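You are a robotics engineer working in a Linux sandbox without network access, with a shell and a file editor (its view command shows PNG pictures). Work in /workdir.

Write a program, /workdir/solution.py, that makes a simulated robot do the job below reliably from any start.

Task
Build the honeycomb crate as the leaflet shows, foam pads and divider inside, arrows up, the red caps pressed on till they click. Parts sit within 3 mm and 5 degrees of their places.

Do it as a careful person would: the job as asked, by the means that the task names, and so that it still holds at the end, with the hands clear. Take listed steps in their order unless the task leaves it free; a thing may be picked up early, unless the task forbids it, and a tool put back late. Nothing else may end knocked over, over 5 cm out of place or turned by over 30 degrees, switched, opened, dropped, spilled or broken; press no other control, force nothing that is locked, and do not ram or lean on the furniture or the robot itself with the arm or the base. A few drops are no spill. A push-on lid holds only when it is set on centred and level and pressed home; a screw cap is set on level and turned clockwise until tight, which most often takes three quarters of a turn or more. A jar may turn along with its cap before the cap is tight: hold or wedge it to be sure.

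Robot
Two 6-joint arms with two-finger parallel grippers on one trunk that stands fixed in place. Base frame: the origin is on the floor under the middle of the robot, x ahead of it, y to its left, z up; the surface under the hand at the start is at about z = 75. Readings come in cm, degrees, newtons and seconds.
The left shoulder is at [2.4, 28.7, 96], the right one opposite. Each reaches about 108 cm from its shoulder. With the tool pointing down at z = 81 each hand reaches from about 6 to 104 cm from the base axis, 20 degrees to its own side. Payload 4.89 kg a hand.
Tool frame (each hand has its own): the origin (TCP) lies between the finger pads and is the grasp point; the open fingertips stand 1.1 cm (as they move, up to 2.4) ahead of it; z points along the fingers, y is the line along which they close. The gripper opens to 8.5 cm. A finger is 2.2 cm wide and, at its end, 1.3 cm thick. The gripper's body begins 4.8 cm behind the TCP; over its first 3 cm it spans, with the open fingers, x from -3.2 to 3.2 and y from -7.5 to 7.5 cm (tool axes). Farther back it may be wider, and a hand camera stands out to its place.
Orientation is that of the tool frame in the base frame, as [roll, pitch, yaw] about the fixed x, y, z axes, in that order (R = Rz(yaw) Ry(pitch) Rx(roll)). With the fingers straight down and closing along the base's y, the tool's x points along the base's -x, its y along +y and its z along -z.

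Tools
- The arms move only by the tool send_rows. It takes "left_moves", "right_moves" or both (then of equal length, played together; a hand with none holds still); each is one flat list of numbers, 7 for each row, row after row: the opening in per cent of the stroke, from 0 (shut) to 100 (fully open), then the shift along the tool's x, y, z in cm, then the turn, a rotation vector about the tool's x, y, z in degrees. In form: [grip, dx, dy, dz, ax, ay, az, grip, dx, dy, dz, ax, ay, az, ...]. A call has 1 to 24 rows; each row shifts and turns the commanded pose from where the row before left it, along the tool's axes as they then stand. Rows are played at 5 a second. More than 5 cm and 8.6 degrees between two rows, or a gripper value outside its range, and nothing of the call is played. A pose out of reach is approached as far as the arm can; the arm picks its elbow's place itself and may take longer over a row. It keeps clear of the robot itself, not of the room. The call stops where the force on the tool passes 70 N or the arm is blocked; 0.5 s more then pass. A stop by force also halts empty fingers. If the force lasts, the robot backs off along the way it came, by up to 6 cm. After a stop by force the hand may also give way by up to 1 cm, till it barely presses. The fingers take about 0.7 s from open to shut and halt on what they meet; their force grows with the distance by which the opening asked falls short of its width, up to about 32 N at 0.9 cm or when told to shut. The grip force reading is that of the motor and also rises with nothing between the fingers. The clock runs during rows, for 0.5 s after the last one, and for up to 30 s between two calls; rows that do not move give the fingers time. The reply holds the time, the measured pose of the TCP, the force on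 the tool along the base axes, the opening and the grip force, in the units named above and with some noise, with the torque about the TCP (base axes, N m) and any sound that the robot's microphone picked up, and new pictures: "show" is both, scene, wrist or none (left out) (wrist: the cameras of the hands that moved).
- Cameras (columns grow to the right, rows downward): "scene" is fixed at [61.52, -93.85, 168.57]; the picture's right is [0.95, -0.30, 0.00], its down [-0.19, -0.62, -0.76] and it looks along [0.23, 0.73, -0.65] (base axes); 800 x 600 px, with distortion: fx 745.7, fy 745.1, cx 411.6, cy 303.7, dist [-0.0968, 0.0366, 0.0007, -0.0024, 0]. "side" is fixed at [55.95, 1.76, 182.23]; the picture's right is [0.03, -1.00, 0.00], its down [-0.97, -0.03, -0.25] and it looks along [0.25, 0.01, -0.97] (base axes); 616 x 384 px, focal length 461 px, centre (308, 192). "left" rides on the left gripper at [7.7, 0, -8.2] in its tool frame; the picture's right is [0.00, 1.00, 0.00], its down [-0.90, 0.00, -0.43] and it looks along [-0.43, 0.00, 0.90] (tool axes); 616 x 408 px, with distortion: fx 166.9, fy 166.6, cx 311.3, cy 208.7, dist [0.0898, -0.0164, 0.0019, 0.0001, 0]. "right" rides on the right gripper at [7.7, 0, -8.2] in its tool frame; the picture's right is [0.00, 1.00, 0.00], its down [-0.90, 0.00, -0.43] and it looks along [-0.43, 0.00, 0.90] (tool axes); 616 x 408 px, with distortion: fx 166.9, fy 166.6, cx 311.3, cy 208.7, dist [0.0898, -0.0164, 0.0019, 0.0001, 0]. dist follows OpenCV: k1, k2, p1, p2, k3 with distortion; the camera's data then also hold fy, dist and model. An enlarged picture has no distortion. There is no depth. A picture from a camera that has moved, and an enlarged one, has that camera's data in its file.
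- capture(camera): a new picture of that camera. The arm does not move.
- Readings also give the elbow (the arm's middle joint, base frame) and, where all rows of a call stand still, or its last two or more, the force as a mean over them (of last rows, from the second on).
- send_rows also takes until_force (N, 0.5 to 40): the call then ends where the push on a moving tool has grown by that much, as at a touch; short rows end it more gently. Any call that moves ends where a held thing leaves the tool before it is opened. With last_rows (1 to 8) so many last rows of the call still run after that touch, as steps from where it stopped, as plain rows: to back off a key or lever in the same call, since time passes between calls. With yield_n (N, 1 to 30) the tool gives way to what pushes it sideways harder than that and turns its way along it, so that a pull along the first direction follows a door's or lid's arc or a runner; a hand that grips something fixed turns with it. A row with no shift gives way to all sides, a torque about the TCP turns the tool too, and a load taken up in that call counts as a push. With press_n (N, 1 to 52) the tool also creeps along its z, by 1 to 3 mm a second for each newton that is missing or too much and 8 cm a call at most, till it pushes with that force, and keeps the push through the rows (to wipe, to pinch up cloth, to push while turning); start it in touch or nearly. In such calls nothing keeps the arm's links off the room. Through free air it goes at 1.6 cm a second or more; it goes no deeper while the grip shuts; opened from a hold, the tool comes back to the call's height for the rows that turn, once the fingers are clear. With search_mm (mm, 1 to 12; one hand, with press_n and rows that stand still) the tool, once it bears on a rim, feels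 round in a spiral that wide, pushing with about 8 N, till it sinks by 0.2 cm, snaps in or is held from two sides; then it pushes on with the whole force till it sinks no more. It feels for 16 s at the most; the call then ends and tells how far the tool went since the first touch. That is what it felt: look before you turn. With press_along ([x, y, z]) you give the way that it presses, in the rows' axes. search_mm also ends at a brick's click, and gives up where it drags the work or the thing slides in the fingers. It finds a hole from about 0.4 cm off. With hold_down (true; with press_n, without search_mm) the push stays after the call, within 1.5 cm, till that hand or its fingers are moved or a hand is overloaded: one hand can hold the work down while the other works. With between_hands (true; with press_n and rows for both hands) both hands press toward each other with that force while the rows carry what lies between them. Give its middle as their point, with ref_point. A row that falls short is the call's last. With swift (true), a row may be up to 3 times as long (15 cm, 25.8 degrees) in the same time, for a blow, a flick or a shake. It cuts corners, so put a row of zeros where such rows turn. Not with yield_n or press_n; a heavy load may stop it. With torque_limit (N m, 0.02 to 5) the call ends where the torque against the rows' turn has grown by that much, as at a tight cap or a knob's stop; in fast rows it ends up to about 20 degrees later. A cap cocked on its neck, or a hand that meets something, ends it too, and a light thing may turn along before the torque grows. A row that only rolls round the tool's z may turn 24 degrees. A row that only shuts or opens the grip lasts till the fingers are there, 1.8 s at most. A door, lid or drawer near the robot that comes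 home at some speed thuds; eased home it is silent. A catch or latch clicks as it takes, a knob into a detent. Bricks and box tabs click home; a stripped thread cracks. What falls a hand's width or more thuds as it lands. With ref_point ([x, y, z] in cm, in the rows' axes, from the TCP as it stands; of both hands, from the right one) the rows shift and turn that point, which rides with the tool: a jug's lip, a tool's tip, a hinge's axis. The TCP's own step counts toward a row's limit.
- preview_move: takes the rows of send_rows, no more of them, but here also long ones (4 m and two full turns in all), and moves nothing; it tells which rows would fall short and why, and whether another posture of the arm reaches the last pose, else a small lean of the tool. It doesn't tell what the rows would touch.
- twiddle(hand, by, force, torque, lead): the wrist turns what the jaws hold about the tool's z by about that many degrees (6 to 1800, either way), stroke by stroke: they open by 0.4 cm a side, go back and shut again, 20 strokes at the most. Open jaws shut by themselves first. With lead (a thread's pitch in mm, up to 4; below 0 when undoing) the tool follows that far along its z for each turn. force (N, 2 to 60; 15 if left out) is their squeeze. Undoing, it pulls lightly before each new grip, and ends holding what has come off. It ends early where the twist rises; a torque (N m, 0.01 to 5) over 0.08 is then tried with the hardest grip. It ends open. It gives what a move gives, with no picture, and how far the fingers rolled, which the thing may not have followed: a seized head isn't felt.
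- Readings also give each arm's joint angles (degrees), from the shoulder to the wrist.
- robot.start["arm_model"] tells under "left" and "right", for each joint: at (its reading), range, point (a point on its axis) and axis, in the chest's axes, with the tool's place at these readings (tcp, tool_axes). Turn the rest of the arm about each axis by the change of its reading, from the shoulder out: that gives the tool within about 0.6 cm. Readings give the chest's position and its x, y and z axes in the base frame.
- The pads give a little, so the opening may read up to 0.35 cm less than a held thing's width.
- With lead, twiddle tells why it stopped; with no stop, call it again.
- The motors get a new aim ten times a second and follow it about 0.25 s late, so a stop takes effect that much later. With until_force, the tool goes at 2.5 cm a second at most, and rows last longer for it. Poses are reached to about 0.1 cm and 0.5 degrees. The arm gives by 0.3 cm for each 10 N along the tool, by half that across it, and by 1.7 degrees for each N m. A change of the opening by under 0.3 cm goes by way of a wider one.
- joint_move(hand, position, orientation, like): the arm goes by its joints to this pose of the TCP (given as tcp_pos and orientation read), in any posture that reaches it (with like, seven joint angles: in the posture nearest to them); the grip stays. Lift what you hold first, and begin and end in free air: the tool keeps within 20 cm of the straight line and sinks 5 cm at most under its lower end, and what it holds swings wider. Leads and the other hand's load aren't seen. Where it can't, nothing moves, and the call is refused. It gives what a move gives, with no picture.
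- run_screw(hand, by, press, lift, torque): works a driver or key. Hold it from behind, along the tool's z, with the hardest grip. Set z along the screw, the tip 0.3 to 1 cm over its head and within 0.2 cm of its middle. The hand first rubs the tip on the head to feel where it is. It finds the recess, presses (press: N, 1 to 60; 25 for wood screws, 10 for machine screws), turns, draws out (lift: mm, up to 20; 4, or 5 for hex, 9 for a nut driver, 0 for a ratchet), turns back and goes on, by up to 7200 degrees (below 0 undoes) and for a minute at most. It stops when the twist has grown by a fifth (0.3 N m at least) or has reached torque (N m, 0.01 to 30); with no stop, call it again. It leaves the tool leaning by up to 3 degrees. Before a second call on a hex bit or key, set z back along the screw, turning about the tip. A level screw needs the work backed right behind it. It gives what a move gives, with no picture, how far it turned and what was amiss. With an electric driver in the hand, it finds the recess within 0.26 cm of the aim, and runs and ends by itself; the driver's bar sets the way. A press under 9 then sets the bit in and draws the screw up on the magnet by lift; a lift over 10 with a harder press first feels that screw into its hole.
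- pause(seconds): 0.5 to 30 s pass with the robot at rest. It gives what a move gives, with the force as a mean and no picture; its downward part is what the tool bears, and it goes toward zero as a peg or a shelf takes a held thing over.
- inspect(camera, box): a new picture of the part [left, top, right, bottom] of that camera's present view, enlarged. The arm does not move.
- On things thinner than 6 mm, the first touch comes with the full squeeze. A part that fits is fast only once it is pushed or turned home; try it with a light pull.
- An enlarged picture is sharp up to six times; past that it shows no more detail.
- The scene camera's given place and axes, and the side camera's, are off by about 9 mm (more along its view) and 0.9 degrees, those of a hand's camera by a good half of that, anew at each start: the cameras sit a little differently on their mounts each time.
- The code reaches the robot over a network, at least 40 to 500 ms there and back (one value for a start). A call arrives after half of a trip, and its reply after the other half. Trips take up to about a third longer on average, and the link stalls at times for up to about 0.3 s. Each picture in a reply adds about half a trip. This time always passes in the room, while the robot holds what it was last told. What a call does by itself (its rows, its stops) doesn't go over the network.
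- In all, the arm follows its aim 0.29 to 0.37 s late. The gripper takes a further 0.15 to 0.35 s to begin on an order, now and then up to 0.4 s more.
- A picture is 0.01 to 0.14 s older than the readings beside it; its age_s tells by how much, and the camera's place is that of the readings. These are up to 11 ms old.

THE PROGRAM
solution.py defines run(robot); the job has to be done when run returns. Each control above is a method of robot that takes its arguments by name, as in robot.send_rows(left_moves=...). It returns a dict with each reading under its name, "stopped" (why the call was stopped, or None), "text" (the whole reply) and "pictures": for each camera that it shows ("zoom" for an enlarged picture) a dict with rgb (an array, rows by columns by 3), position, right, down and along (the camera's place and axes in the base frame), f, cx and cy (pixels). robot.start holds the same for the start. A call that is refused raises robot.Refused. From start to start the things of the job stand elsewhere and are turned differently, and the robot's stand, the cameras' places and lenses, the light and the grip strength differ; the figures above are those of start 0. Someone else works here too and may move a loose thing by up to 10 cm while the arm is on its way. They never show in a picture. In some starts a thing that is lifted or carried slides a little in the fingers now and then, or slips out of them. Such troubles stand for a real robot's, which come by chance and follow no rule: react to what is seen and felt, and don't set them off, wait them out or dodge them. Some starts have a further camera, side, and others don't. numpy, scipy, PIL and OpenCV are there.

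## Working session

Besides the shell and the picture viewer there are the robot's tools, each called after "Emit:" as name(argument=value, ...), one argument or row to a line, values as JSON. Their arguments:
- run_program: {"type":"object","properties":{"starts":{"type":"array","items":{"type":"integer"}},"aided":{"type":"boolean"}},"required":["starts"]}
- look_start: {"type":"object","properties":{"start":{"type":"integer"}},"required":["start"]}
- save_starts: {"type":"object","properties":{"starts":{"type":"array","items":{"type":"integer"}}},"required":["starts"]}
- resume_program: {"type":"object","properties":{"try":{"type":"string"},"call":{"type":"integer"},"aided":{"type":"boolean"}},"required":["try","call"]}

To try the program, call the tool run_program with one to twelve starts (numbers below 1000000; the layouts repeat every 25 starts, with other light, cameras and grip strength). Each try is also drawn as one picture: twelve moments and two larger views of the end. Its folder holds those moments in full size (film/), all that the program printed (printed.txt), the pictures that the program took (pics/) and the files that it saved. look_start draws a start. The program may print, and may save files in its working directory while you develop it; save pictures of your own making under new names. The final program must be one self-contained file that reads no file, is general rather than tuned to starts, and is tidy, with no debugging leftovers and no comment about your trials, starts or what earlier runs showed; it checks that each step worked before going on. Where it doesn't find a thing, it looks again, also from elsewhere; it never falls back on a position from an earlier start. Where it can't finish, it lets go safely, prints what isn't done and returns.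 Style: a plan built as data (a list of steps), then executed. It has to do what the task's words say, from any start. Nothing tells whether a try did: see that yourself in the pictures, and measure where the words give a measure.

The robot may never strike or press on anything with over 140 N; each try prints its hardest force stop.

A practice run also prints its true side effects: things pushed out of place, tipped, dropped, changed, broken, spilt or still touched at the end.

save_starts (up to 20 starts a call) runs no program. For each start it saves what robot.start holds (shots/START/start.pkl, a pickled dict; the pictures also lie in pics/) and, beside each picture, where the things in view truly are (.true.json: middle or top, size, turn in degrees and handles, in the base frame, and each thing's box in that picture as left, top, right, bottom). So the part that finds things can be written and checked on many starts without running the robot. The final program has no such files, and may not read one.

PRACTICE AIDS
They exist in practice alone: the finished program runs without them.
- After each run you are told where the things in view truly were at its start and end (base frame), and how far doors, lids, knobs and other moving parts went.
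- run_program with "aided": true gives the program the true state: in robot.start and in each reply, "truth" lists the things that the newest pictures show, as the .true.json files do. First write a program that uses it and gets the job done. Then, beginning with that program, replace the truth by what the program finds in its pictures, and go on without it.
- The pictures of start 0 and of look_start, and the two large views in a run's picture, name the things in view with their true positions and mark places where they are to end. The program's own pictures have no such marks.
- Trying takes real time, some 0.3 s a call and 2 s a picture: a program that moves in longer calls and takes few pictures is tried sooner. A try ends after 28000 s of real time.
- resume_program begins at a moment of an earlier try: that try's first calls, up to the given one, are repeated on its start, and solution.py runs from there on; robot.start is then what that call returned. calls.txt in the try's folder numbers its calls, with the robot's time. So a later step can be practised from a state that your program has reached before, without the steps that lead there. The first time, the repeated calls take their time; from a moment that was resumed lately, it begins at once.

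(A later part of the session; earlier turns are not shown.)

```bash
cd /workdir; wc -l src/*.py; ls runs | tail -12; cat dev/build.sh; cat src/a_geometry.py src/b_parts.py
```

```text
   169 src/a_geometry.py
   226 src/b_parts.py
   374 src/c_vision.py
   193 src/d_hands.py
    97 src/e_grips.py
   439 src/f_cell.py
   117 src/g_choice.py
   242 src/h_handler.py
   250 src/i_builder.py
    47 src/j_plan.py
  2154 total
025_start34
025_start35
026_start27
026_start30
026_start34
026_start35
026_start36
026_start38
026_start39
026_start40
026_start41
026_start42
#!/bin/bash
cd /workdir
if [ "$1" = final ]; then cat src/[a-z]_*.py > solution.py; else cat src/[a-z]_*.py dev/wrap.py > solution.py; fi
python3 -c "import ast;ast.parse(open('solution.py').read())" && wc -l solution.py
"""Builds the honeycomb crate: pads, posts, divider, walls, lid and caps, in the leaflet's order.

The parts are found by fitting their drawn shapes to the pictures of the hand cameras, which are
first calibrated on the crate's base. Lengths are in cm, angles in degrees, forces in N.
"""
import itertools
import math
import os
from dataclasses import dataclass, field
from functools import cached_property

os.environ.setdefault('OPENBLAS_NUM_THREADS', '1')

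import cv2
import numpy as np
from scipy.ndimage import gaussian_filter1d
from scipy.optimize import least_squares
from scipy.spatial import ConvexHull
from scipy.spatial.transform import Rotation

RANDOM = np.random.default_rng(0)
UP = np.array([0.0, 0.0, 1.0])
SIGNS = list(itertools.product((1, -1), repeat=2))


class Trouble(Exception):
    """Something did not go as planned: the message says what, and the weight how gravely."""

    def __init__(self, message, weight=1):
        super().__init__(message)
        self.weight = weight


# ---------------------------------------------------------------- frames and boxes

def twist(steps):
    """Frames from rows of a shift and a rotation vector."""
    steps = np.asarray(steps, float)
    out = np.tile(np.eye(4), steps.shape[:-1] + (1, 1))
    out[..., :3, 3] = steps[..., :3]
    turns = Rotation.from_rotvec(steps[..., 3:].reshape(-1, 3), degrees=True)
    out[..., :3, :3] = turns.as_matrix().reshape(out[..., :3, :3].shape)
    return out


def shift(x=0.0, y=0.0, z=0.0):
    return twist([x, y, z, 0, 0, 0])


def turn(x=0.0, y=0.0, z=0.0):
    return twist([0, 0, 0, x, y, z])


def inv(frames):
    return np.linalg.inv(frames)


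def apply(frame, points):
    return np.asarray(points, float) @ frame[:3, :3].T + frame[:3, 3]


def rotation_vector(frame):
    return Rotation.from_matrix(frame[:3, :3]).as_rotvec(degrees=True)


def difference(a, b):
    """How far, and by what angle, two frames differ."""
    return np.linalg.norm(a[:3, 3] - b[:3, 3]), np.linalg.norm(rotation_vector(inv(a) @ b))


def between(a, b, step, angle):
    """Evenly spaced frames after a, up to and including b."""
    length, swing = difference(a, b)
    count = max(1, math.ceil(max(length / step, swing / angle)))
    share = np.arange(1, count + 1)[:, None] / count
    out = a @ twist(share * np.r_[0, 0, 0, rotation_vector(inv(a) @ b)])
    out[:, :3, 3] = a[:3, 3] + share * (b[:3, 3] - a[:3, 3])
    return out


def midway(a, b):
    out = a @ turn(*rotation_vector(inv(a) @ b) / 2)
    out[:3, 3] = (a[:3, 3] + b[:3, 3]) / 2
    return out


def lifted(heights):
    return twist(np.outer(heights, (0, 0, 1, 0, 0, 0)))


def spun(count):
    """So many even turns about z."""
    return twist(np.outer(np.arange(count) * 360 / count, (0, 0, 0, 0, 0, 1)))


def unit(vectors):
    return vectors / np.maximum(np.linalg.norm(vectors, axis=-1, keepdims=True), 1e-9)


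def tilt_of(frame):
    return math.degrees(math.acos(np.clip(frame[2, 2], -1, 1)))


def heading(vector):
    return math.degrees(math.atan2(vector[1], vector[0]))


def leaning(azimuth, tilt):
    """The tool pointing down and leaning toward azimuth, with its camera on the low side."""
    return turn(z=azimuth) @ turn(y=180 - tilt)


@dataclass
class Boxes:
    """Oriented boxes: their frames and half sizes."""
    frames: np.ndarray
    half: np.ndarray

    @staticmethod
    def spanning(*spans):
        """Boxes along the axes, each given as x0, x1, y0, y1, z0, z1."""
        spans = np.array(spans, float).reshape(-1, 3, 2)
        middles = np.c_[spans.mean(2), np.zeros((len(spans), 3))]
        return Boxes(twist(middles), np.abs(spans[..., 1] - spans[..., 0]) / 2)

    @staticmethod
    def join(groups):
        return Boxes(np.concatenate([group.frames for group in groups], -3),
                     np.concatenate([group.half for group in groups]))

    def at(self, poses):
        return Boxes(poses[..., None, :, :] @ self.frames, self.half)

    def corners(self):
        signs = np.array(list(itertools.product((1, -1), repeat=3)))
        local = self.half[:, None] * signs
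        return (local @ self.frames[:, :3, :3].swapaxes(1, 2) + self.frames[:, None, :3, 3])

    def gaps(self, other, far=5.0):
        """For each pose of these boxes, a lower bound of their distance from the others."""
        frames = self.frames.reshape(-1, len(self.half), 4, 4)
        extent = np.einsum('pbij,bj->pbi', np.abs(frames[..., :3, :3]), self.half)
        other_extent = np.einsum('bij,bj->bi', np.abs(other.frames[:, :3, :3]), other.half)
        apart = np.abs(frames[:, :, None, :3, 3] - other.frames[:, :3, 3])
        pose, i, j = np.nonzero((apart - extent[:, :, None] - other_extent).max(-1) < far)
        a, b = frames[pose, i], other.frames[j]
        axes_a, axes_b = a[:, :3, :3].swapaxes(1, 2), b[:, :3, :3].swapaxes(1, 2)
        crossed = np.cross(axes_a[:, :, None], axes_b[:, None]).reshape(-1, 9, 3)
        axes = np.concatenate([axes_a, axes_b, unit(crossed)], 1)
        gap = np.abs(axes @ (b[:, :3, 3:] - a[:, :3, 3:]))
        gap -= np.abs(axes @ a[:, :3, :3]) @ self.half[i][..., None]
        gap -= np.abs(axes @ b[:, :3, :3]) @ other.half[j][..., None]
        gap[np.linalg.norm(axes, axis=2) < 0.5] = -np.inf
        out = np.full(len(frames), far)
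        np.minimum.at(out, pose, gap.max((1, 2), initial=-np.inf))
        return out

    def first_hits(self, eye, rays, grow=0.0):
        """In how many of its own lengths each ray from the eye meets a box."""
        nearest = np.full(len(rays), np.inf)
        for frame, half in zip(self.frames, self.half + grow):
            start = (eye - frame[:3, 3]) @ frame[:3, :3]
            along = frame[:3, :3].T @ rays.T + 1e-12
            one, two = (-half - start)[:, None] / along, (half - start)[:, None] / along
            enter, leave = np.minimum(one, two).max(0), np.maximum(one, two).min(0)
            nearest = np.where((0 < enter) & (enter < leave), np.minimum(nearest, enter), nearest)
        return nearest


# ---------------------------------------------------------------- the kit

DECK_HEIGHT = 5.3           # top of the base above the bench
HOLDER_HEIGHT = 0.8         # the rack's and the post holder's floor above the bench
PEG_X, PEG_Y = 10.5, 7.2    # the pegs, from the middle of the base
PEG_HEIGHT = 2.4
RAIL_HEIGHT = 1.6
WALL_HEIGHT = 9.95
PIN_TOP = 12.7
LID_THICKNESS = 1.5
PAD_OFFSET = 3.7


def block(x0, x1, y0, y1, z0, z1):
    return list(itertools.product((x0, x1), (y0, y1), (z0, z1)))


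def barrel(*rings, sides=24):
    """A round body from rings of radius and height."""
    angles = np.arange(sides) * 2 * math.pi / sides
    return [(r * math.cos(a), r * math.sin(a), z) for r, z in rings for a in angles]


def outline(corners, normal):
    """The lines of a figure that is drawn on a face."""
    return [(a, b, normal) for a, b in zip(corners, corners[1:] + corners[:1])]


def square(x, y, half, z):
    return [(x + i * half, y + j * half, z) for i, j in ((1, 1), (-1, 1), (-1, -1), (1, -1))]


class Shape:
    """A kind of part: points on its edges and faces to see it by, and boxes to keep clear of."""

    def __init__(self, name, colour, bodies, solids, spacing, lines=(), turns=2):
        self.name, self.colour, self.turns = name, colour, turns
        self.solids, self.core = Boxes.spanning(*solids), Boxes.spanning(solids[0])
        self.hulls = [ConvexHull(np.array(body, float)) for body in bodies]
        self.vertices = np.concatenate([hull.points for hull in self.hulls])
        low, high = self.vertices.min(0), self.vertices.max(0)
        self.middle, self.size = (low + high) / 2, high - low
        self.radius = np.linalg.norm(self.size) / 2
        edges = [edge for hull in self.hulls for edge in self.edges_of(hull)]
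        edges += [(np.array(a), np.array(b), normal, normal, True) for a, b, normal in lines]
        samples = []
        for a, b, left, right, sharp in edges:
            count = max(1, round(np.linalg.norm(b - a) / spacing))
            samples += [np.r_[a + (b - a) * (i + 0.5) / count, unit(b - a), left, right, sharp]
                        for i in range(count)]
        samples = RANDOM.permutation(samples)
        self.points, self.along, self.left, self.right = np.split(samples[:, :12], 4, axis=1)
        self.sharp, self.drawn = samples[:, 12] > 0, (self.left == self.right).all(1)
        self.coats = [self.coat(colour, 56)]
        self.halo = None        # points around a bright part, where the pictures are darker
        self.marks = None       # dark and light points, and their normals, that tell up from down
        self.proof = 0.78, 0.5  # the shares of edges and colour by which it is surely known

    @staticmethod
    def edges_of(hull):
        for face, neighbours in enumerate(hull.neighbors):
            for other in neighbours[neighbours > face]:
                left, right = hull.equations[[face, other], :3]
                if left @ right < 0.9999:
                    a, b = hull.points[np.intersect1d(*hull.simplices[[face, other]])]
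                    yield a, b, left, right, left @ right < 0.4

    def coat(self, colour, count, weight=lambda at, normal: 1):
        """A colour, with points on the faces that have it, and their normals."""
        corners = np.concatenate([hull.points[hull.simplices] for hull in self.hulls])
        normals = np.concatenate([hull.equations[:, :3] for hull in self.hulls])
        sides = corners[:, 1:] - corners[:, :1]
        area = np.linalg.norm(np.cross(sides[:, 0], sides[:, 1]), axis=1)
        area *= weight(corners.mean(1), normals)
        faces = np.searchsorted(area.cumsum(), (np.arange(count) + 0.5) / count * area.sum())
        points = np.einsum('nk,nkj->nj', RANDOM.dirichlet((1, 1, 1), count), corners[faces])
        return colour, points, normals[faces]

    def alike(self, pose):
        """The pose and those that look the same."""
        return pose @ spun(self.turns)

    def tipped(self, pose, x=0, y=0):
        """The pose turned about the part's middle."""
        return pose @ shift(*self.middle) @ turn(x, y) @ shift(*-self.middle)

    def upright(self, pose):
        return self.tipped(pose, 180) if pose[2, 2] < 0 else pose

    def sits(self, pose, goal):
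        """Whether the part is as low and as level at the pose as at the goal."""
        height = apply(pose, self.middle)[2] - apply(goal, self.middle)[2]
        return height < 0.35 and tilt_of(inv(goal) @ pose) < max(4, 25 / self.radius)

    def distances(self, poses, pose):
        """How far the part's corners are, at each of the poses, from where they are at one."""
        corners = np.c_[self.solids.corners()[0], np.ones(8)].T
        return np.min([np.linalg.norm((poses - same)[:, :3] @ corners, axis=1).max(1)
                       for same in self.alike(pose)], axis=0)

    def hides(self, eye, points):
        """Which of its own points the shape hides from an eye given in its own frame."""
        hidden = np.zeros(len(points), bool)
        for hull in self.hulls:
            normals, offsets = hull.equations[:, :3], hull.equations[:, 3] + 0.02
            rate = (points - eye) @ normals.T + 1e-12
            cross = -(normals @ eye + offsets) / rate
            enter = np.where(rate < 0, cross, 0).max(1)
            hidden |= enter < np.where(rate > 0, cross, 1).min(1).clip(max=1)
        return hidden


def make_base():
    pegs = [(x * PEG_X - 0.54, x * PEG_X + 0.54, y * PEG_Y - 0.54, y * PEG_Y + 0.54, 0, 2.0)
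            for x, y in SIGNS]
    rails = [(-7, 7, 0.57 * side, 0.86 * side, 0, RAIL_HEIGHT) for side in (1, -1)]
    bodies = [block(-12.5, 12.5, -9.2, 9.2, -0.02, 0)]
    bodies += [block(*rail[:5], 1.25) + block(-7, 7, 0.94 * rail[3], *rail[3:]) for rail in rails]
    bodies += [block(*peg) + square(x * PEG_X, y * PEG_Y, 0.32, PEG_HEIGHT)
               for peg, (x, y) in zip(pegs, SIGNS)]
    solids = [(-12.5, 12.5, -9.2, 9.2, -DECK_HEIGHT, 0), (-14, 14, -10.7, 10.7, -DECK_HEIGHT, -3)]
    solids += rails + [peg[:5] + (PEG_HEIGHT,) for peg in pegs]
    shape = Shape('base', 'card', bodies, solids, 0.6)
    shape.coats = [shape.coat('card', 32, lambda at, normal: (at[:, 2] < 0.1) * normal[:, 2] > 0)]
    return shape


def make_post():
    """Its channels open toward +x and +y."""
    core = (-1, 1, -1, 1, 0, WALL_HEIGHT)
    bodies = [block(*core), barrel((0.5, WALL_HEIGHT), (0.5, 12.2), (0.28, PIN_TOP), sides=16)]
    for side in (1, -1):
        section = [(0.6, 0), (0.85, 0), (0.85, WALL_HEIGHT), (0.78, WALL_HEIGHT), (0.6, 9.35)]
        flange = [(out, side * across, z) for out in (1, 2.1) for across, z in section]
        bodies += [flange, [(y, x, z) for x, y, z in flange]]
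    solids = [core, (-0.5, 0.5, -0.5, 0.5, WALL_HEIGHT, PIN_TOP),
              (1, 2.1, -0.85, 0.85, 0, WALL_HEIGHT), (-0.85, 0.85, 1, 2.1, 0, WALL_HEIGHT)]
    return Shape('post', 'blue', bodies, solids, 0.6, turns=1)


def make_board(name, colour, length, height, lines=()):
    span = (-length / 2, length / 2, -0.5, 0.5, 0, height)
    shape = Shape(name, 'card', [block(*span)], [span], 0.5, lines)
    shape.coats = [shape.coat(colour, 28, lambda at, normal: np.abs(normal[:, 1])),
                   shape.coat('card', 28, lambda at, normal: 1 - np.abs(normal[:, 1]))]
    shape.proof = 0.82, 0.5
    return shape


def make_wall(name, length):
    """A board with two arrows over a bar printed on both faces."""
    half = [(0.28, 3.7), (0.28, 6.35), (0.88, 6.35)]
    arrow = [*half, (0, 8.15), *[(-x, z) for x, z in half[::-1]]]
    figures = [[(x + aside, z) for x, z in arrow] for aside in (1.1, -1.1)]
    figures += [[(2.08, 2.8), (2.08, 3.33), (-2.08, 3.33), (-2.08, 2.8)]]
    lines = [line for figure in figures for side in (1, -1)
             for line in outline([(x, 0.5 * side, z) for x, z in figure], (0, side, 0))]
    shape = make_board(name, 'card', length, WALL_HEIGHT, lines)
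    ink = np.array([(x, y, z) for y in (0.5, -0.5) for x, z in
                    ((1.1, 7.45), (-1.1, 7.45), (0, 3.06), (1.85, 3.06), (-1.85, 3.06))])
    shape.marks = ink, ink * (1, 1, -1) + WALL_HEIGHT * UP, ink * (0, 2, 0)
    return shape


def make_lid():
    plate = (-12.5, 12.5, -9.2, 9.2, 0, LID_THICKNESS)
    handle = (-6, 6, -2, 2, LID_THICKNESS, 4.5)
    holes = [line for x, y in SIGNS
             for line in outline(square(x * PEG_X, y * PEG_Y, 0.62, LID_THICKNESS), UP)]
    return Shape('lid', 'card', [block(*plate), block(*handle)], [plate, handle], 0.6, holes)


def make_pad():
    plan = [(6.83, 2.4), (7.69, 2.12), (7.98, 1.25)]
    rings = [(0.1, 0.0), (0.0, 0.4), (0.0, 1.6), (0.09, 1.95)]
    body = [(i * (x - inset), j * (y - inset), z)
            for x, y in plan for inset, z in rings for i, j in SIGNS]
    shape = Shape('pad', 'pale', [body], [(-8, 8, -2.4, 2.4, 0, 2)], 0.4)
    shape.coats = [shape.coat('pale', 24, lambda at, normal: np.abs(normal[:, 2]))]
    shape.halo = np.array([(x, y, 1) for x in range(-7, 8, 2) for y in (3.8, -3.8)]
                          + [(x, y, 1) for x in (9.4, -9.4) for y in (-1.5, 0, 1.5)])
    shape.sharp[:], shape.proof = False, (0.62, 0.85)
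    return shape


def make_cap():
    body = barrel((1.39, 0), (1.39, 1.73), (1.2, 1.8))
    hole = outline(barrel((0.58, 0), sides=12), -UP)
    shape = Shape('cap', 'red', [body], [(-1.3, 1.3, -1.3, 1.3, 0, 1.8)], 0.25, hole, turns=24)
    shape.core = Boxes.spanning((-0.98, 0.98, -0.98, 0.98, 0, 1.8))
    ring = np.array(barrel((1, 0), sides=6))
    shape.marks = 0.25 * ring, ring, np.tile(-UP, (6, 1))
    return shape


BASE, POST, LID, PAD, CAP = make_base(), make_post(), make_lid(), make_pad(), make_cap()
DIVIDER = make_board('divider', 'pale', 19.6, 8.5)
LONG_WALL, SHORT_WALL = make_wall('long wall', 18.9), make_wall('short wall', 12.3)
BOARDS = (DIVIDER, LONG_WALL, SHORT_WALL)


# ---------------------------------------------------------------- the robot's body

CAMERA = shift(7.7, 0, -8.2) @ turn(y=-25.47) @ turn(z=90)


def fingertip(opening):
    """How far the fingertips stand ahead of the TCP."""
    return math.sqrt(5.7 ** 2 - (opening / 2 - 0.6) ** 2) - 3.3


def gripper_boxes(opening):
    face, tip = opening / 2, fingertip(opening)
    swing = math.degrees(math.asin((face - 0.6) / 5.7))
    finger = Boxes.join([
        Boxes.spanning((-1.1, 1.1, face, face + 0.72, tip - 3.75, tip),
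                       (-0.9, 0.9, face, face + 1.3, tip - 3.75, tip - 0.9),
                       (-1.4, 1.4, face, face + 3.1, tip - 5.0, tip - 3.35),
                       (-1.4, 1.4, 4.3, 7.5, -9, -3.4)),
        Boxes.spanning((-1.8, 1.8, -0.5, 0.6, 0, 6)).at(shift(0, 1.32, -7.2) @ turn(x=-swing))])
    body = Boxes.spanning((-2, 2, -3.4, 3.4, -5.9, -4.8), (-3.2, 3.2, -4.3, 4.3, -8, -5.9),
                          (-3.7, 3.7, -3.7, 3.7, -29, -8), (-5.6, 0, -2, 2, -12.3, -8.1))
    housing = Boxes.spanning((-2.3, 2.3, -1.3, 1.3, -3.2, -0.2)).at(CAMERA)
    return Boxes.join([finger, finger.at(turn(z=180)), body, housing])
```

```bash
cd /workdir; cat src/c_vision.py
```

```text
# ---------------------------------------------------------------- pictures

DIRECTIONS = 8              # edges are sorted by so many directions
COARSE = 4                  # pixels to a cell of the map of what is in the way


@dataclass
class Camera:
    """A hand camera: how it sits on its mount, and the colour that it gives to grey."""
    error: np.ndarray = field(default_factory=lambda: np.zeros(6))
    balance: np.ndarray = field(default_factory=lambda: np.ones(3, np.float32))

    def adapt(self, rgb):
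        pixels = rgb.reshape(-1, 3).astype(np.float32)
        high, low = pixels.max(1), pixels.min(1)
        grey = np.median(pixels[(high > 50) & (high < 235) & (low > 0.68 * high)], axis=0)
        self.balance = grey.mean() / grey


class View:
    """An undistorted picture, with the pose of the hand that took it."""

    def __init__(self, picture, camera, tool, body):
        self.camera, self.tool, self.body = camera, tool, body
        self.rgb = picture['rgb'].astype(np.float32) * camera.balance / 255
        self.focal, self.centre = float(picture['f']), (float(picture['cx']), float(picture['cy']))
        self.size = self.rgb.shape[1::-1]
        self.colours, self.distances = {}, {}

    @property
    def pose(self):
        return self.tool @ CAMERA @ twist(self.camera.error)

    def project(self, points, pose=None):
        local = apply(inv(self.pose if pose is None else pose), points)
        return local[:, :2] / np.maximum(local[:, 2:], 0.1) * self.focal + self.centre

    @cached_property
    def tones(self):
        return cv2.GaussianBlur(self.rgb, (0, 0), 0.8)

    @cached_property
    def slopes(self):
        eased = np.sqrt(self.tones + 0.01)
        return [cv2.Sobel(eased, cv2.CV_32F, *order) / 8 for order in ((1, 0), (0, 1))]

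    @cached_property
    def faint(self):
        """The weakest slope that counts as an edge rather than as grain."""
        return max(0.004, 3.5 * float(np.percentile(np.hypot(*self.slopes).mean(2), 30)))

    def colour(self, name):
        if name not in self.colours:
            smooth = cv2.GaussianBlur(self.rgb, (0, 0), 1.0)
            hue, strength, value = cv2.split(cv2.cvtColor(smooth, cv2.COLOR_RGB2HSV))
            self.colours[name] = {
                'card': (hue > 13) & (hue < 56) & (strength > 0.3),
                'red': ((hue < 13) | (hue > 335)) & (strength > 0.4) & (value > 0.08),
                'blue': (hue > 195) & (hue < 270) & (strength > 0.22),
                'pale': (strength < 0.55) & (value > 0.12)}[name]
        return self.colours[name]

    def edge_distances(self, colour):
        """For each direction, how far each pixel is from an edge that borders on the colour."""
        if colour not in self.distances:
            dx, dy = self.slopes
            channel = (dx ** 2 + dy ** 2).argmax(2)[..., None]
            dx, dy = (np.take_along_axis(d, channel, 2)[..., 0] for d in (dx, dy))
            scale = 100 / self.faint
            edges = cv2.Canny((dx * scale).astype(np.int16), (dy * scale).astype(np.int16),
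                              100, 180, L2gradient=True) > 0
            edges &= cv2.dilate(self.colour(colour).astype(np.uint8), np.ones((7, 7))) > 0
            direction = np.arctan2(dx, -dy) * DIRECTIONS / math.pi
            maps = []
            for index in range(DIRECTIONS):
                off = np.abs((direction - index + DIRECTIONS / 2) % DIRECTIONS - DIRECTIONS / 2)
                maps.append(cv2.distanceTransform((~(edges & (off < 1))).astype(np.uint8),
                                                  cv2.DIST_L2, 5))
            self.distances[colour] = np.array(maps).clip(max=1000)
        return self.distances[colour]

    def free_depth(self, others):
        """How far the camera sees, pixel by pixel, before the robot or the other boxes."""
        columns, rows = (math.ceil(length / COARSE) for length in self.size)
        pixels = (np.mgrid[:rows, :columns].reshape(2, -1).T[:, ::-1] + 0.5) * COARSE
        rays = np.c_[(pixels - self.centre) / self.focal, np.ones(len(pixels))]
        boxes = Boxes.join([self.body, *others]).at(inv(self.pose))
        depth = boxes.first_hits(np.zeros(3), rays).clip(max=1e4).reshape(rows, columns)
        depth = cv2.erode(depth.astype(np.float32), np.ones((3, 3)))
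        depth = depth.repeat(COARSE, 0).repeat(COARSE, 1)[:self.size[1], :self.size[0]]
        return np.pad(depth[4:-4, 4:-4], 4, constant_values=-1)

    def nearest_edges(self, pixels, normals, reach):
        """The offset along each normal of the likeliest edge within reach, or nan."""
        steps = np.arange(-reach - 2, reach + 2.1, 0.5)
        profile = 0
        for aside in (-2, -1, 0, 1, 2):
            start = pixels + aside * normals[:, ::-1] * (1, -1)
            spots = (start[:, None] + normals[:, None] * steps[:, None]).astype(np.float32)
            profile = profile + cv2.remap(self.tones, spots, None, cv2.INTER_LINEAR,
                                          borderMode=cv2.BORDER_REPLICATE) / 5
        slope = gaussian_filter1d(profile, 1.0, axis=1, order=1) ** 2
        slope = np.sqrt((slope / (profile.mean(1, keepdims=True) + 0.01)).mean(2))
        before, here, after = slope[:, :-2], slope[:, 1:-1], slope[:, 2:]
        peak = (here >= before) & (here > after) & (here > 0.6 * self.faint)
        peak &= np.abs(steps[1:-1]) <= reach
        merit = peak * np.sqrt(here) * np.exp(-(steps[1:-1] / reach) ** 2)
        best = np.arange(len(pixels)), merit.argmax(1)
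        bend = np.minimum(before[best] - 2 * here[best] + after[best], -1e-9)
        offset = steps[1:-1][best[1]] + 0.25 * (before[best] - after[best]) / bend
        return np.where(peak[best], offset, np.nan)


# ---------------------------------------------------------------- fitting shapes to pictures

@dataclass
class Fit:
    shape: Shape
    pose: np.ndarray
    count: int              # points on edges that are in view
    edges: float            # share of these that the pictures show
    colour: float           # share of the surface in view that has the right colour

    def merit(self):
        return self.count * (self.edges - 0.55 + 0.3 * (self.colour - 0.7))

    def beats(self, other, margin):
        return self.merit() - other.merit() > margin * (self.count + other.count) / 2

    @property
    def good(self):
        return self.edges > 0.55 and self.colour > 0.45

    @property
    def likely(self):
        return self.good and self.edges > self.shape.proof[0] - 0.14

    @property
    def sure(self):
        return self.edges > self.shape.proof[0] and self.colour > self.shape.proof[1]


class Matcher:
    """Compares poses of one shape with some views, in which the other boxes may hide it."""

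    def __init__(self, shape, views, others=()):
        self.shape, self.views = shape, views
        self.depths = [view.free_depth(others) for view in views]

    @staticmethod
    def turned(local, vectors):
        rows = local[:, :3, :3].swapaxes(0, 1).reshape(-1, 3)
        return (rows @ vectors.T.astype(np.float32)).reshape(3, len(local), len(vectors))

    def sight(self, view, free, local, points):
        """Pixel numbers, rays and visibility of the points, for each pose in the camera's frame."""
        x, y, z = self.turned(local, points) + local[:, :3, 3].T[..., None]
        depth = np.maximum(z, 1)
        x, y = x / depth, y / depth
        u, v = ((slope * view.focal + (centre + 0.5)).clip(0, size - 1).astype(np.int32)
                for slope, centre, size in zip((x, y), view.centre, view.size))
        pixel = v * view.size[0] + u
        return pixel, (x, y, depth), (z > 1) & (depth < free.take(pixel) + 0.5)

    @staticmethod
    def facing(local, points, normals, margin=0.0):
        eyes = -np.einsum('nji,nj->ni', local[:, :3, :3], local[:, :3, 3])
        return eyes @ normals.T.astype(np.float32) > np.float32((points * normals).sum(1) + margin)

    def contours(self, local, some):
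        shape = self.shape
        margin = 0.2 * np.linalg.norm(local[:, :3, 3], axis=1)[:, None] * shape.drawn[some]
        left = self.facing(local, shape.points[some], shape.left[some], margin)
        right = self.facing(local, shape.points[some], shape.right[some], margin)
        return (left ^ right) | (left & right & shape.sharp[some])

    def colour_share(self, poses):
        shape, right, count = self.shape, 0.0, 2.0
        for view, free in zip(self.views, self.depths):
            local = (inv(view.pose) @ poses).astype(np.float32)
            for colour, points, normals in shape.coats:
                pixel, _, seen = self.sight(view, free, local, points)
                seen &= self.facing(local, points, normals)
                right = right + (seen & view.colour(colour).take(pixel)).sum(1)
                count = count + seen.sum(1)
            if shape.halo is not None:
                blue = view.tones[..., 2]
                own = (seen * blue.take(pixel)).sum(1) / (seen.sum(1) + 1e-6)
                pixel, _, seen = self.sight(view, free, local, shape.halo)
                seen &= own[:, None] > 0
                right = right + (seen & (blue.take(pixel) < 0.85 * own[:, None])).sum(1)
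                count = count + seen.sum(1)
        return right / count

    def contrast(self, pose):
        """How much darker the shape's marks are, at this pose, than the points beside them."""
        dark, light, normals = self.shape.marks
        ratios = []
        for view, free in zip(self.views, self.depths):
            local = (inv(view.pose) @ pose)[None].astype(np.float32)
            (a, _, seen), (b, _, also) = (self.sight(view, free, local, at) for at in (dark, light))
            seen &= also & self.facing(local, dark, normals, 0.25 * np.linalg.norm(local[0, :3, 3]))
            red = view.tones[..., 0] + 0.02
            ratios += list(np.log(red.take(b[seen]) / red.take(a[seen])))
        return sum(ratios) / (len(ratios) + 2)

    def right_way(self, fit, doubt=0.0):
        """The fit, turned over if the marks speak for that; in doubt a part stands upright."""
        if self.shape.marks is None:
            return fit
        other = self.shape.tipped(fit.pose, 180)
        evidence = self.contrast(other) - self.contrast(fit.pose) - 0.2 * fit.pose[2, 2]
        return self.judge(other) if evidence > doubt else fit

    def edge_share(self, poses, tolerance, some):
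        shape, near, count = self.shape, 0.0, 1e-6
        for view, free in zip(self.views, self.depths):
            local = (inv(view.pose) @ poses).astype(np.float32)
            pixel, (x, y, z), seen = self.sight(view, free, local, shape.points[some])
            contour = self.contours(local, some)
            seen &= contour
            dx, dy, dz = self.turned(local, shape.along[some])
            direction = np.rint(np.arctan2(dy - y * dz, dx - x * dz) * (DIRECTIONS / math.pi))
            layer = direction.astype(np.int32) & (DIRECTIONS - 1)
            off = view.edge_distances(shape.colour).take(layer * free.size + pixel)
            near = near + (seen / (1 + (off / (1 + float(tolerance) * view.focal / z)) ** 2)).sum(1)
            count = count + 0.15 * contour.sum(1) + 0.85 * seen.sum(1)
        return near / count

    def rate(self, poses, tolerance, some=slice(400)):
        batches = np.array_split(poses, 1 + len(poses) // 300)
        return np.concatenate([self.edge_share(batch, tolerance, some)
                               + 0.5 * self.colour_share(batch) for batch in batches])

    def search(self, pose, pivot, spread, tries=1500):
        """The best rated pose within the spread of shifts and turns about the pivot frame."""
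        spread = np.asarray(spread, float)
        grain = np.r_[1, 1, 1, np.full(3, 57 / self.shape.radius)] * (spread > 0)
        free = spread > 0
        first = np.clip((np.prod(spread[free] / grain[free]) / tries) ** (1 / free.sum()), 0.08, 1)

        def poses(steps):
            return pivot @ twist(steps) @ inv(pivot) @ pose

        flock = RANDOM.uniform(-1, 1, (tries, 6)) * spread
        flock[:tries // 5] *= RANDOM.uniform(0, 0.3, (tries // 5, 1))
        for tolerance in np.geomspace(first, 0.03, 7):
            order = np.argsort(-self.rate(poses(flock), tolerance))
            flock = flock[order[:40]]
            a, b, c = (flock[RANDOM.integers(len(flock), size=240)] for _ in range(3))
            jitter = RANDOM.normal(size=a.shape) * RANDOM.uniform(0, 1, (240, 1)) * tolerance
            young = a + RANDOM.uniform(0, 0.7, (240, 1)) * (b - c) + jitter * grain
            flock = np.r_[flock, young.clip(-spread, spread)]
        return poses(flock[0])

    def matches(self, view, free, pose, reach):
        """The shape's points in view, the edges found for them and the normals of these."""
        shape = self.shape
        local = (inv(view.pose) @ pose)[None].astype(np.float32)
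        seen = self.sight(view, free, local, shape.points)[2][0] & self.contours(local, ...)[0]
        seen[seen] = ~shape.hides(inv(local[0])[:3, 3], shape.points[seen])
        points = shape.points[seen]
        pixels = view.project(apply(pose, points))
        along = view.project(apply(pose, points + 0.05 * shape.along[seen])) - pixels
        normals = unit(along)[:, ::-1] * (1, -1)
        offsets = view.nearest_edges(pixels, normals, reach) if len(points) else np.zeros(0)
        found = np.isfinite(offsets)
        edges = pixels + normals * offsets[:, None]
        return points[found], edges[found], normals[found], len(points)

    def all_matches(self, pose, reach):
        return [self.matches(view, free, pose, reach)
                for view, free in zip(self.views, self.depths)]

    def misfit(self, matches, pose, cameras=None):
        cameras = cameras or [view.pose for view in self.views]
        return np.concatenate([((view.project(apply(pose, points), camera) - edges) * normals
                                ).sum(1) for view, camera, (points, edges, normals, _)
                               in zip(self.views, cameras, matches)])

    def polish(self, pose, pivot, spread):
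        """Moves the pose onto the nearest edges, to a fraction of a pixel."""
        spread = np.asarray(spread, float)
        basis = np.diag(spread)[spread > 0]

        def moved(amounts):
            return pivot @ twist(amounts @ basis) @ inv(pivot) @ pose

        amounts = np.zeros(len(basis))
        for reach in (4, 3, 2):
            matches = self.all_matches(moved(amounts), reach)
            amounts = least_squares(lambda a: np.r_[self.misfit(matches, moved(a)), a], amounts,
                                    loss='cauchy', f_scale=reach / 3, max_nfev=8).x
        return self.judge(moved(amounts))

    def judge(self, pose):
        matches = self.all_matches(pose, 2)
        close = np.abs(self.misfit(matches, pose)) < 1.6
        count = 4 + sum(match[3] for match in matches)
        return Fit(self.shape, pose, count, close.sum() / count,
                   float(self.colour_share(pose[None])[0]))

    def fit(self, pose, spread, pivot=None, tries=1500):
        """The pose near the given one that the views show; by default it turns on the spot."""
        if pivot is None:
            pivot = shift(*apply(pose, self.shape.middle))
        return self.polish(self.search(pose, pivot, spread, tries), pivot, spread)

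    def shortlist(self, seeds, tolerance, count):
        """The most promising of many poses, the best first."""
        share = np.concatenate([self.colour_share(batch)
                                for batch in np.array_split(seeds, 1 + len(seeds) // 1000)])
        seeds = seeds[np.argsort(-share)[:min(30000, (share > 0.45).sum())]]
        return seeds[np.argsort(-self.rate(seeds, tolerance, slice(120)))[:count]]

    def breed(self, seeds):
        """Lets each of many rough poses climb toward a better one; the best come first."""
        grain = np.r_[1, 1, 1, np.full(3, 57 / self.shape.radius)]
        middle = shift(*self.shape.middle)
        for tolerance in (0.7, 0.55, 0.4, 0.3, 0.22, 0.16) if len(seeds) else ():
            steps = RANDOM.normal(size=(len(seeds), 12, 6)) * grain * tolerance
            steps[:, 0] = 0
            young = seeds[:, None] @ middle @ twist(steps) @ inv(middle)
            rates = self.rate(young.reshape(-1, 4, 4), tolerance, slice(160)).reshape(-1, 12)
            order = np.argsort(-rates.max(1))[:max(100, len(seeds) // 2)]
            seeds = young[order, rates.argmax(1)[order]]
        return seeds

    def discover(self, seeds, spread, count):
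        """Fits from the first seeds that lie well apart and from look-alikes, the best first."""
        fits = []
        while len(seeds) and len(fits) < count:
            fits.append(self.fit(seeds[0], spread, tries=500))
            apart = self.shape.distances(seeds, seeds[0]) > max(spread[:2])
            seeds = seeds[apart & (self.shape.distances(seeds, fits[-1].pose) > 1.2)]
        best = max(fits, key=Fit.merit, default=None)
        if best and best.good:
            fits += self.look_alikes(best.pose)
        return sorted(map(self.right_way, fits), key=Fit.merit, reverse=True)

    def look_alikes(self, pose):
        """Fits of the poses that share most of their edges with the given one."""
        shape = self.shape
        if shape is POST:
            return [self.fit(other, (0.4, 0.4, 0, 0, 0, 6), pose, 300)
                    for other in pose @ spun(4)[1:]]
        return [self.fit(pose, (5, 0.2, 0, 0, 0, 2), pose, 500)] if shape in (PAD, *BOARDS) else []


def calibrate(camera, views, base):
    """Finds how the camera sits on its hand from views of the base; returns the base's fit."""
    matchers = [Matcher(BASE, [view]) for view in views]
    fits = [matcher.fit(base, (2.5, 2.5, 2.5, 0, 0, 3), tries=3000) for matcher in matchers]
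    fits = [matcher.polish(fit.pose, base, (1, 1, 1, 1, 1, 1))
            for matcher, fit in zip(matchers, fits)]
    matches = [matcher.all_matches(fit.pose, 2)[0] for matcher, fit in zip(matchers, fits)]
    together = Matcher(BASE, views)

    def placed(values):
        return base @ twist([*values[6:9], 0, 0, values[9]])

    def misfit(values):
        cameras = [view.tool @ CAMERA @ twist(values[:6]) for view in views]
        return np.r_[together.misfit(matches, placed(values), cameras), 0.2 * values[:6]]

    values = np.r_[camera.error, np.zeros(4)]
    for reach in (6, 3, 2, 2):
        values = least_squares(misfit, values, loss='cauchy', f_scale=reach / 2).x
        camera.error = values[:6]
        together = Matcher(BASE, views)
        matches = together.all_matches(placed(values), max(2, reach / 2))
    return together.judge(placed(values))
```

```bash
cd /workdir; cat src/d_hands.py src/e_grips.py
```

```text
# ---------------------------------------------------------------- the hands

WIDE = 8.5                  # the gripper's full opening
NARROWEST = 22.0            # an enlarged picture takes in at least this much of the scene


@dataclass(eq=False)
class Thing:
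    shape: Shape
    pose: np.ndarray        # where it is, or was last known to be
    home: np.ndarray        # where it was at the start
    state: str = 'loose'    # loose, held, lost or built
    place: np.ndarray = None    # on the base, once it has been chosen for one
    pushes: int = 0         # how often it has been pressed or shoved since it was set down
    fast: bool = False      # it has clicked, or has been felt to be home

    @property
    def boxes(self):
        return self.shape.solids.at(self.pose)

    @property
    def middle(self):
        return apply(self.pose, self.shape.middle)


@dataclass
class Load:
    """A thing in the fingers, and its pose in the tool's frame."""
    thing: Thing
    hold: np.ndarray
    width: float            # between the fingers
    release: float          # their opening as they let go


class Link:
    """The line to the robot: keeps the last readings and what was heard."""

    def __init__(self, robot):
        self.robot, self.readings, self.clicks = robot, robot.start, 0

    def play(self, side, rows, **guards):
        moves = {f'{side}_moves': [float(value) for row in rows for value in row]}
        self.readings = self.robot.send_rows(**moves, **guards)
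        sounds = [line for line in self.readings['text'].splitlines() if line.startswith('heard')]
        self.clicks += any(word in line for line in sounds for word in ('snap', 'click'))
        return self.readings['stopped']


class Hand:
    """One arm: what it can reach, the room that it takes, and its moves."""

    def __init__(self, link, side):
        self.link, self.side, self.sign = link, side, 1 if side == 'left' else -1
        self.camera, self.lens, self.load = Camera(), link.readings['pictures'][side], None
        self.camera.adapt(self.lens['rgb'])
        self.aim, self.grip = self.pose, min(self.opening, WIDE)
        model = link.readings['arm_model'][side]
        points, axes = np.array(model['point']), unit(np.array(model['axis']))
        self.shoulder = points[0] + link.readings['chest position']
        self.upper_arm = np.linalg.norm(np.cross(points[3] - points[1], axes[1]))
        self.forearm = np.linalg.norm(np.cross(points[4] - points[3], axes[1]))
        self.offset = (points[5] - points[0]) @ axes[1]
        self.wrist = abs((points[6] - points[5]) @ axes[5])
        self.length = abs((model['tcp'] - points[5]) @ axes[6])

    @property
    def pose(self):
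        pose = shift(*self.link.readings[f'{self.side}_tcp_pos'])
        angles = self.link.readings[f'{self.side}_orientation']
        pose[:3, :3] = Rotation.from_euler('xyz', angles, degrees=True).as_matrix()
        return pose

    @property
    def opening(self):
        return self.link.readings[f'{self.side}_width']

    @property
    def force(self):
        return np.array(self.link.readings[f'{self.side}_ft_force'])

    def knuckles(self, poses):
        """The frames where the first two wrist axes cross: x along the second, y the first."""
        wrist = poses[:, :3, 3] - self.length * poses[:, :3, 2]
        x, y, _ = (wrist - self.shoulder).T
        bearing = np.arctan2(y, x) - np.arcsin(self.offset / np.maximum(np.hypot(x, y), 20))
        across = np.c_[-np.sin(bearing), np.cos(bearing), 0 * x]
        out = unit(np.cross(poses[:, :3, 2], across))
        frames = np.tile(np.eye(4), (len(poses), 1, 1))
        frames[:, :3] = np.stack([out, across, np.cross(out, across), wrist - self.wrist * out], 2)
        return frames

    def rolls(self, poses):
        out = self.knuckles(poses)[:, :3, 0]
        return np.degrees(np.arctan2((poses[:, :3, 1] * out).sum(1),
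                                     -(poses[:, :3, 0] * out).sum(1)))

    def slack(self, poses):
        """How much reach is left at each pose; negative where the arm cannot take it."""
        knuckles = self.knuckles(poses)
        span = np.linalg.norm(np.cross(knuckles[:, :3, 3] - self.shoulder, knuckles[:, :3, 1]),
                              axis=1)
        sideways = np.abs((poses[:, :3, 2] * knuckles[:, :3, 1]).sum(1))
        return np.min([self.upper_arm + self.forearm - 0.5 - span, span - 25,
                       0.3 * (169 - np.abs(self.rolls(poses))), 20 * (0.87 - sideways)], axis=0)

    def body(self, poses, opening):
        """The boxes of the gripper, the wrist and the forearm at each pose."""
        knuckles = self.knuckles(poses)
        across = knuckles[:, :3, 1]
        joint = knuckles[:, :3, 3] - self.offset * across
        span = np.linalg.norm(joint - self.shoulder, axis=1, keepdims=True)
        back = (self.shoulder - joint) / span
        cosine = ((span ** 2 + self.forearm ** 2 - self.upper_arm ** 2)
                  / (2 * span * self.forearm)).clip(-1, 1)
        to_elbow = cosine * back + np.sqrt(1 - cosine ** 2) * np.cross(across, back)
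        forearms = knuckles.copy()
        forearms[:, :3] = np.stack([to_elbow, across, np.cross(to_elbow, across), joint], 2)
        housings = Boxes.spanning((-6, 10, -4, 4, -4, 4), (-4, 4, 0, 19 * self.sign, -4, 4))
        return Boxes.join([gripper_boxes(opening).at(poses), housings.at(knuckles),
                           Boxes.spanning((0, self.forearm + 5, -5, 5, -5, 5)).at(forearms)])

    def boxes_at(self, pose, opening):
        body = self.body(pose[None], opening)
        return Boxes(body.frames[0], body.half)

    @property
    def boxes(self):
        return self.boxes_at(self.pose, self.opening)

    def play(self, rows, **guards):
        """Plays the rows; tells whether they were cut short. Notices a load that is lost."""
        stopped = None
        for first in range(0, len(rows), 24):
            stopped = self.link.play(self.side, rows[first:first + 24], **guards)
            if stopped:
                self.aim = self.pose
                break
        if self.load and (self.opening < 0.6 * self.load.width or 'left the' in (stopped or '')):
            thing = self.load.thing
            thing.state, thing.pose, self.load = 'lost', self.pose @ self.load.hold, None
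            raise Trouble(f'the {thing.shape.name} slipped out of the fingers')
        return bool(stopped)

    def move(self, *waypoints, step=3.0, **guards):
        """Goes straight from waypoint to waypoint; tells whether the move was cut short."""
        self.aim[:3, 3] = self.pose[:3, 3]
        grip, rows = min(100, 100 * self.grip / WIDE), []
        for waypoint in waypoints:
            rows += [[grip, 0, 0, 0, 0, 0, 0]] if rows else []
            for pose in between(self.aim, waypoint, step, 7.0):
                change, self.aim = inv(self.aim) @ pose, pose
                rows.append([grip, *change[:3, 3], *rotation_vector(change)])
        return self.play(rows, **guards)

    def feel(self, *waypoints, force=6):
        """A slow move that ends at a touch; tells whether it did."""
        return self.move(*waypoints, step=0.5, until_force=force)

    def settle(self, goal, point=(0, 0, 0)):
        """Creeps on till the given point of the tool is where the goal puts it."""
        for _ in range(5):
            error = apply(goal, point) - apply(self.pose, point)
            if (np.abs(error) < (0.07, 0.07, 0.12)).all():
                break
            nudged = goal.copy()
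            nudged[:3, 3] = self.pose[:3, 3] + error
            if self.feel(nudged):
                break

    def set_grip(self, opening):
        self.grip = opening
        self.play([[min(100, 100 * opening / WIDE), 0, 0, 0, 0, 0, 0]])

    def picture(self, points, body):
        """An enlarged view of the points, or of all that the camera sees if there are none."""
        size = np.array(self.lens['rgb'].shape[1::-1])
        low, high = np.zeros(2), size
        local = apply(inv(self.pose @ CAMERA @ twist(self.camera.error)), points)
        local = local[local[:, 2] > 1]
        if len(local):
            slopes = (local[:, :2] / local[:, 2:]).clip(-2, 2)
            squared = (slopes ** 2).sum(1, keepdims=True).clip(max=4)
            k1, k2 = self.lens['dist'][:2]
            pixels = slopes * (1 + k1 * squared + k2 * squared ** 2) * self.lens['f']
            pixels += self.lens['cx'], self.lens['cy']
            least = size / size[0] * NARROWEST * self.lens['f'] / local[:, 2].mean()
            span = np.minimum(np.maximum(np.ptp(pixels, axis=0) + 12, least), size)
            low = ((pixels.min(0) + pixels.max(0) - span) / 2).clip(0, size - span)
            high = low + span
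        reply = self.link.robot.inspect(camera=self.side, box=[int(v) for v in (*low, *high)])
        return View(reply['pictures']['zoom'], self.camera, self.pose, body)


# ---------------------------------------------------------------- ways to hold the parts

@dataclass
class Grips:
    """Ways to hold a kind of part across one of its widths."""
    width: float            # between the fingers
    opening: float          # of the fingers around it
    release: float          # of the fingers as they let go
    tools: np.ndarray       # the tool's poses in the part's frame
    costs: np.ndarray       # how poor each of them is


def grips(shape, width, opening, sites, sides=(0, 180), tilts=range(-20, 61, 5), release=None):
    """Each site is a frame to close on, how far the fingertips pass it, and a cost."""
    fan = twist([[0, 0, 0, 0, 180 - tilt, 0] for tilt in tilts])
    tools = np.concatenate([site @ turn(z=side) @ fan @ shift(z=depth - fingertip(width))
                            for site, depth, _ in sites for side in sides])
    costs = np.repeat([cost for _, _, cost in sites], len(sides) * len(fan))
    fits = gripper_boxes(opening).at(tools).gaps(shape.solids) > 0.1
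    return Grips(width, opening, release or opening, tools[fits], costs[fits])


def pad_grips():
    sites = [(shift(x, 0, z) @ turn(x=roll), 0, 0.1 * abs(x) + 0.05 * abs(roll) + z)
             for x in (0, 2.5, -2.5, 5, -5) for z in (1.0, 1.2, 1.4)
             for roll in (0, 6, -6, 12, -12)]
    return [grips(PAD, 4.8, 6.6, sites, tilts=range(-25, 46, 5), release=5.5)]


def post_grips():
    """Across two of its flat sides, or, for one that lies on its flanges, across their tips."""
    square_on = [(turn(z=side) @ shift(0, 0.55, z), depth, 0.15 * (8.2 - z) + 1.8 - depth)
                 for side in (0, -90)
                 for z, depth in ((8.2, 1.8), (7.0, 1.8), (5.5, 1.8), (8.2, 0.5), (5.5, 0.5))]
    diagonal = [(turn(z=-45) @ shift(0, 0.88, z) @ turn(z=90), 0.6, 2.0) for z in (8.2, 6, 4)]
    return [grips(POST, 3.1, 4.8, square_on, tilts=range(-130, 131, 5)),
            grips(POST, 4.15, 5.8, diagonal, tilts=range(-130, 131, 10))]


def board_grips(shape):
    """At the upper edge, or, to turn the board over, at any other."""
    length, _, height = shape.size
    upper = [(shift(x, 0, height - depth), 0, 0.15 * abs(x) + 0.8 * (2.8 - depth))
             for x in (0, 1.2, -1.2, 2.4, -2.4, 3.6, -3.6, 5, -5)
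             for depth in (2.8, 2.4, 2.0, 1.6, 1.2)]
    others = [(shift(z=height / 2) @ turn(y=angle) @ shift(share * along, 0, out / 2 - depth),
               0, 2 + 0.8 * (2.4 - depth))
              for angle, along, out in ((90, height, length), (-90, height, length),
                                        (180, length, height), (0, length, height))
              for share in (0, 0.2, -0.2, 0.4, -0.4) for depth in (2.4, 1.3)]
    return [grips(shape, 1.0, 2.0, upper),
            grips(shape, 1.0, 2.4, others, tilts=range(-70, 71, 10), release=2.0)]


def lid_grips():
    sites = [(shift(x, 0, z), 0, 0.25 * abs(x) + 0.5 * z)
             for x in (0, 2, -2, 4, -4) for z in (2.1, 2.6)]
    return [grips(LID, 4.0, 6.2, sites)]


def cap_grips():
    """From above, or, for one that has fallen over, from any side."""
    above = [(shift(z=1.0), depth, 2 * (0.7 - depth))
             for depth in (0.7, 0.55, 0.4, 0.25, 0.1, -0.05)]
    aslant = [(shift(z=z), depth, 2.5 - depth + abs(z - 0.9))
              for z in (0.6, 0.9, 1.25) for depth in (0.8, 0.4, 0.1)]
    tilts = [sign * tilt for sign in (1, -1) for tilt in range(30, 180, 8)]
    return [grips(CAP, 2.8, 4.6, above, range(0, 360, 15), range(-10, 51, 5)),
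            grips(CAP, 2.8, 4.6, aslant, range(0, 360, 30), tilts)]


GRIPS = {PAD: pad_grips(), POST: post_grips(), LID: lid_grips(), CAP: cap_grips(),
         **{shape: board_grips(shape) for shape in BOARDS}}


def raised(tools, heights):
    """The tool poses moved in the most upward way in which the fingers slide off a part."""
    closing, ahead = tools[..., :3, 1], tools[..., :3, 2]
    way = unit(UP - closing * closing[..., 2:] - ahead * np.abs(closing[..., 2:]))
    tools = tools.copy()
    tools[..., :3, 3] += way * np.asarray(heights)[..., None]
    return tools


def hovering(tool, thing):
    """The tool's pose raised till the fingertips are clear of the part."""
    tools = raised(np.tile(tool, (30, 1, 1)), np.arange(30) / 2)
    tips = Boxes.spanning((-1.1, 1.1, -1, 1, -2, 2.4)).at(tools)
    return tools[np.argmax(np.r_[tips.gaps(thing.boxes)[:-1] > 1.9, True])]


def viewpoint(point, azimuth, tilt, distance, above=18):
    """The tool pose whose camera has the point that many degrees above its axis."""
    tool = leaning(azimuth, tilt)
    return shift(*(point - apply(tool @ CAMERA @ turn(x=above), (0, 0, distance)))) @ tool
```

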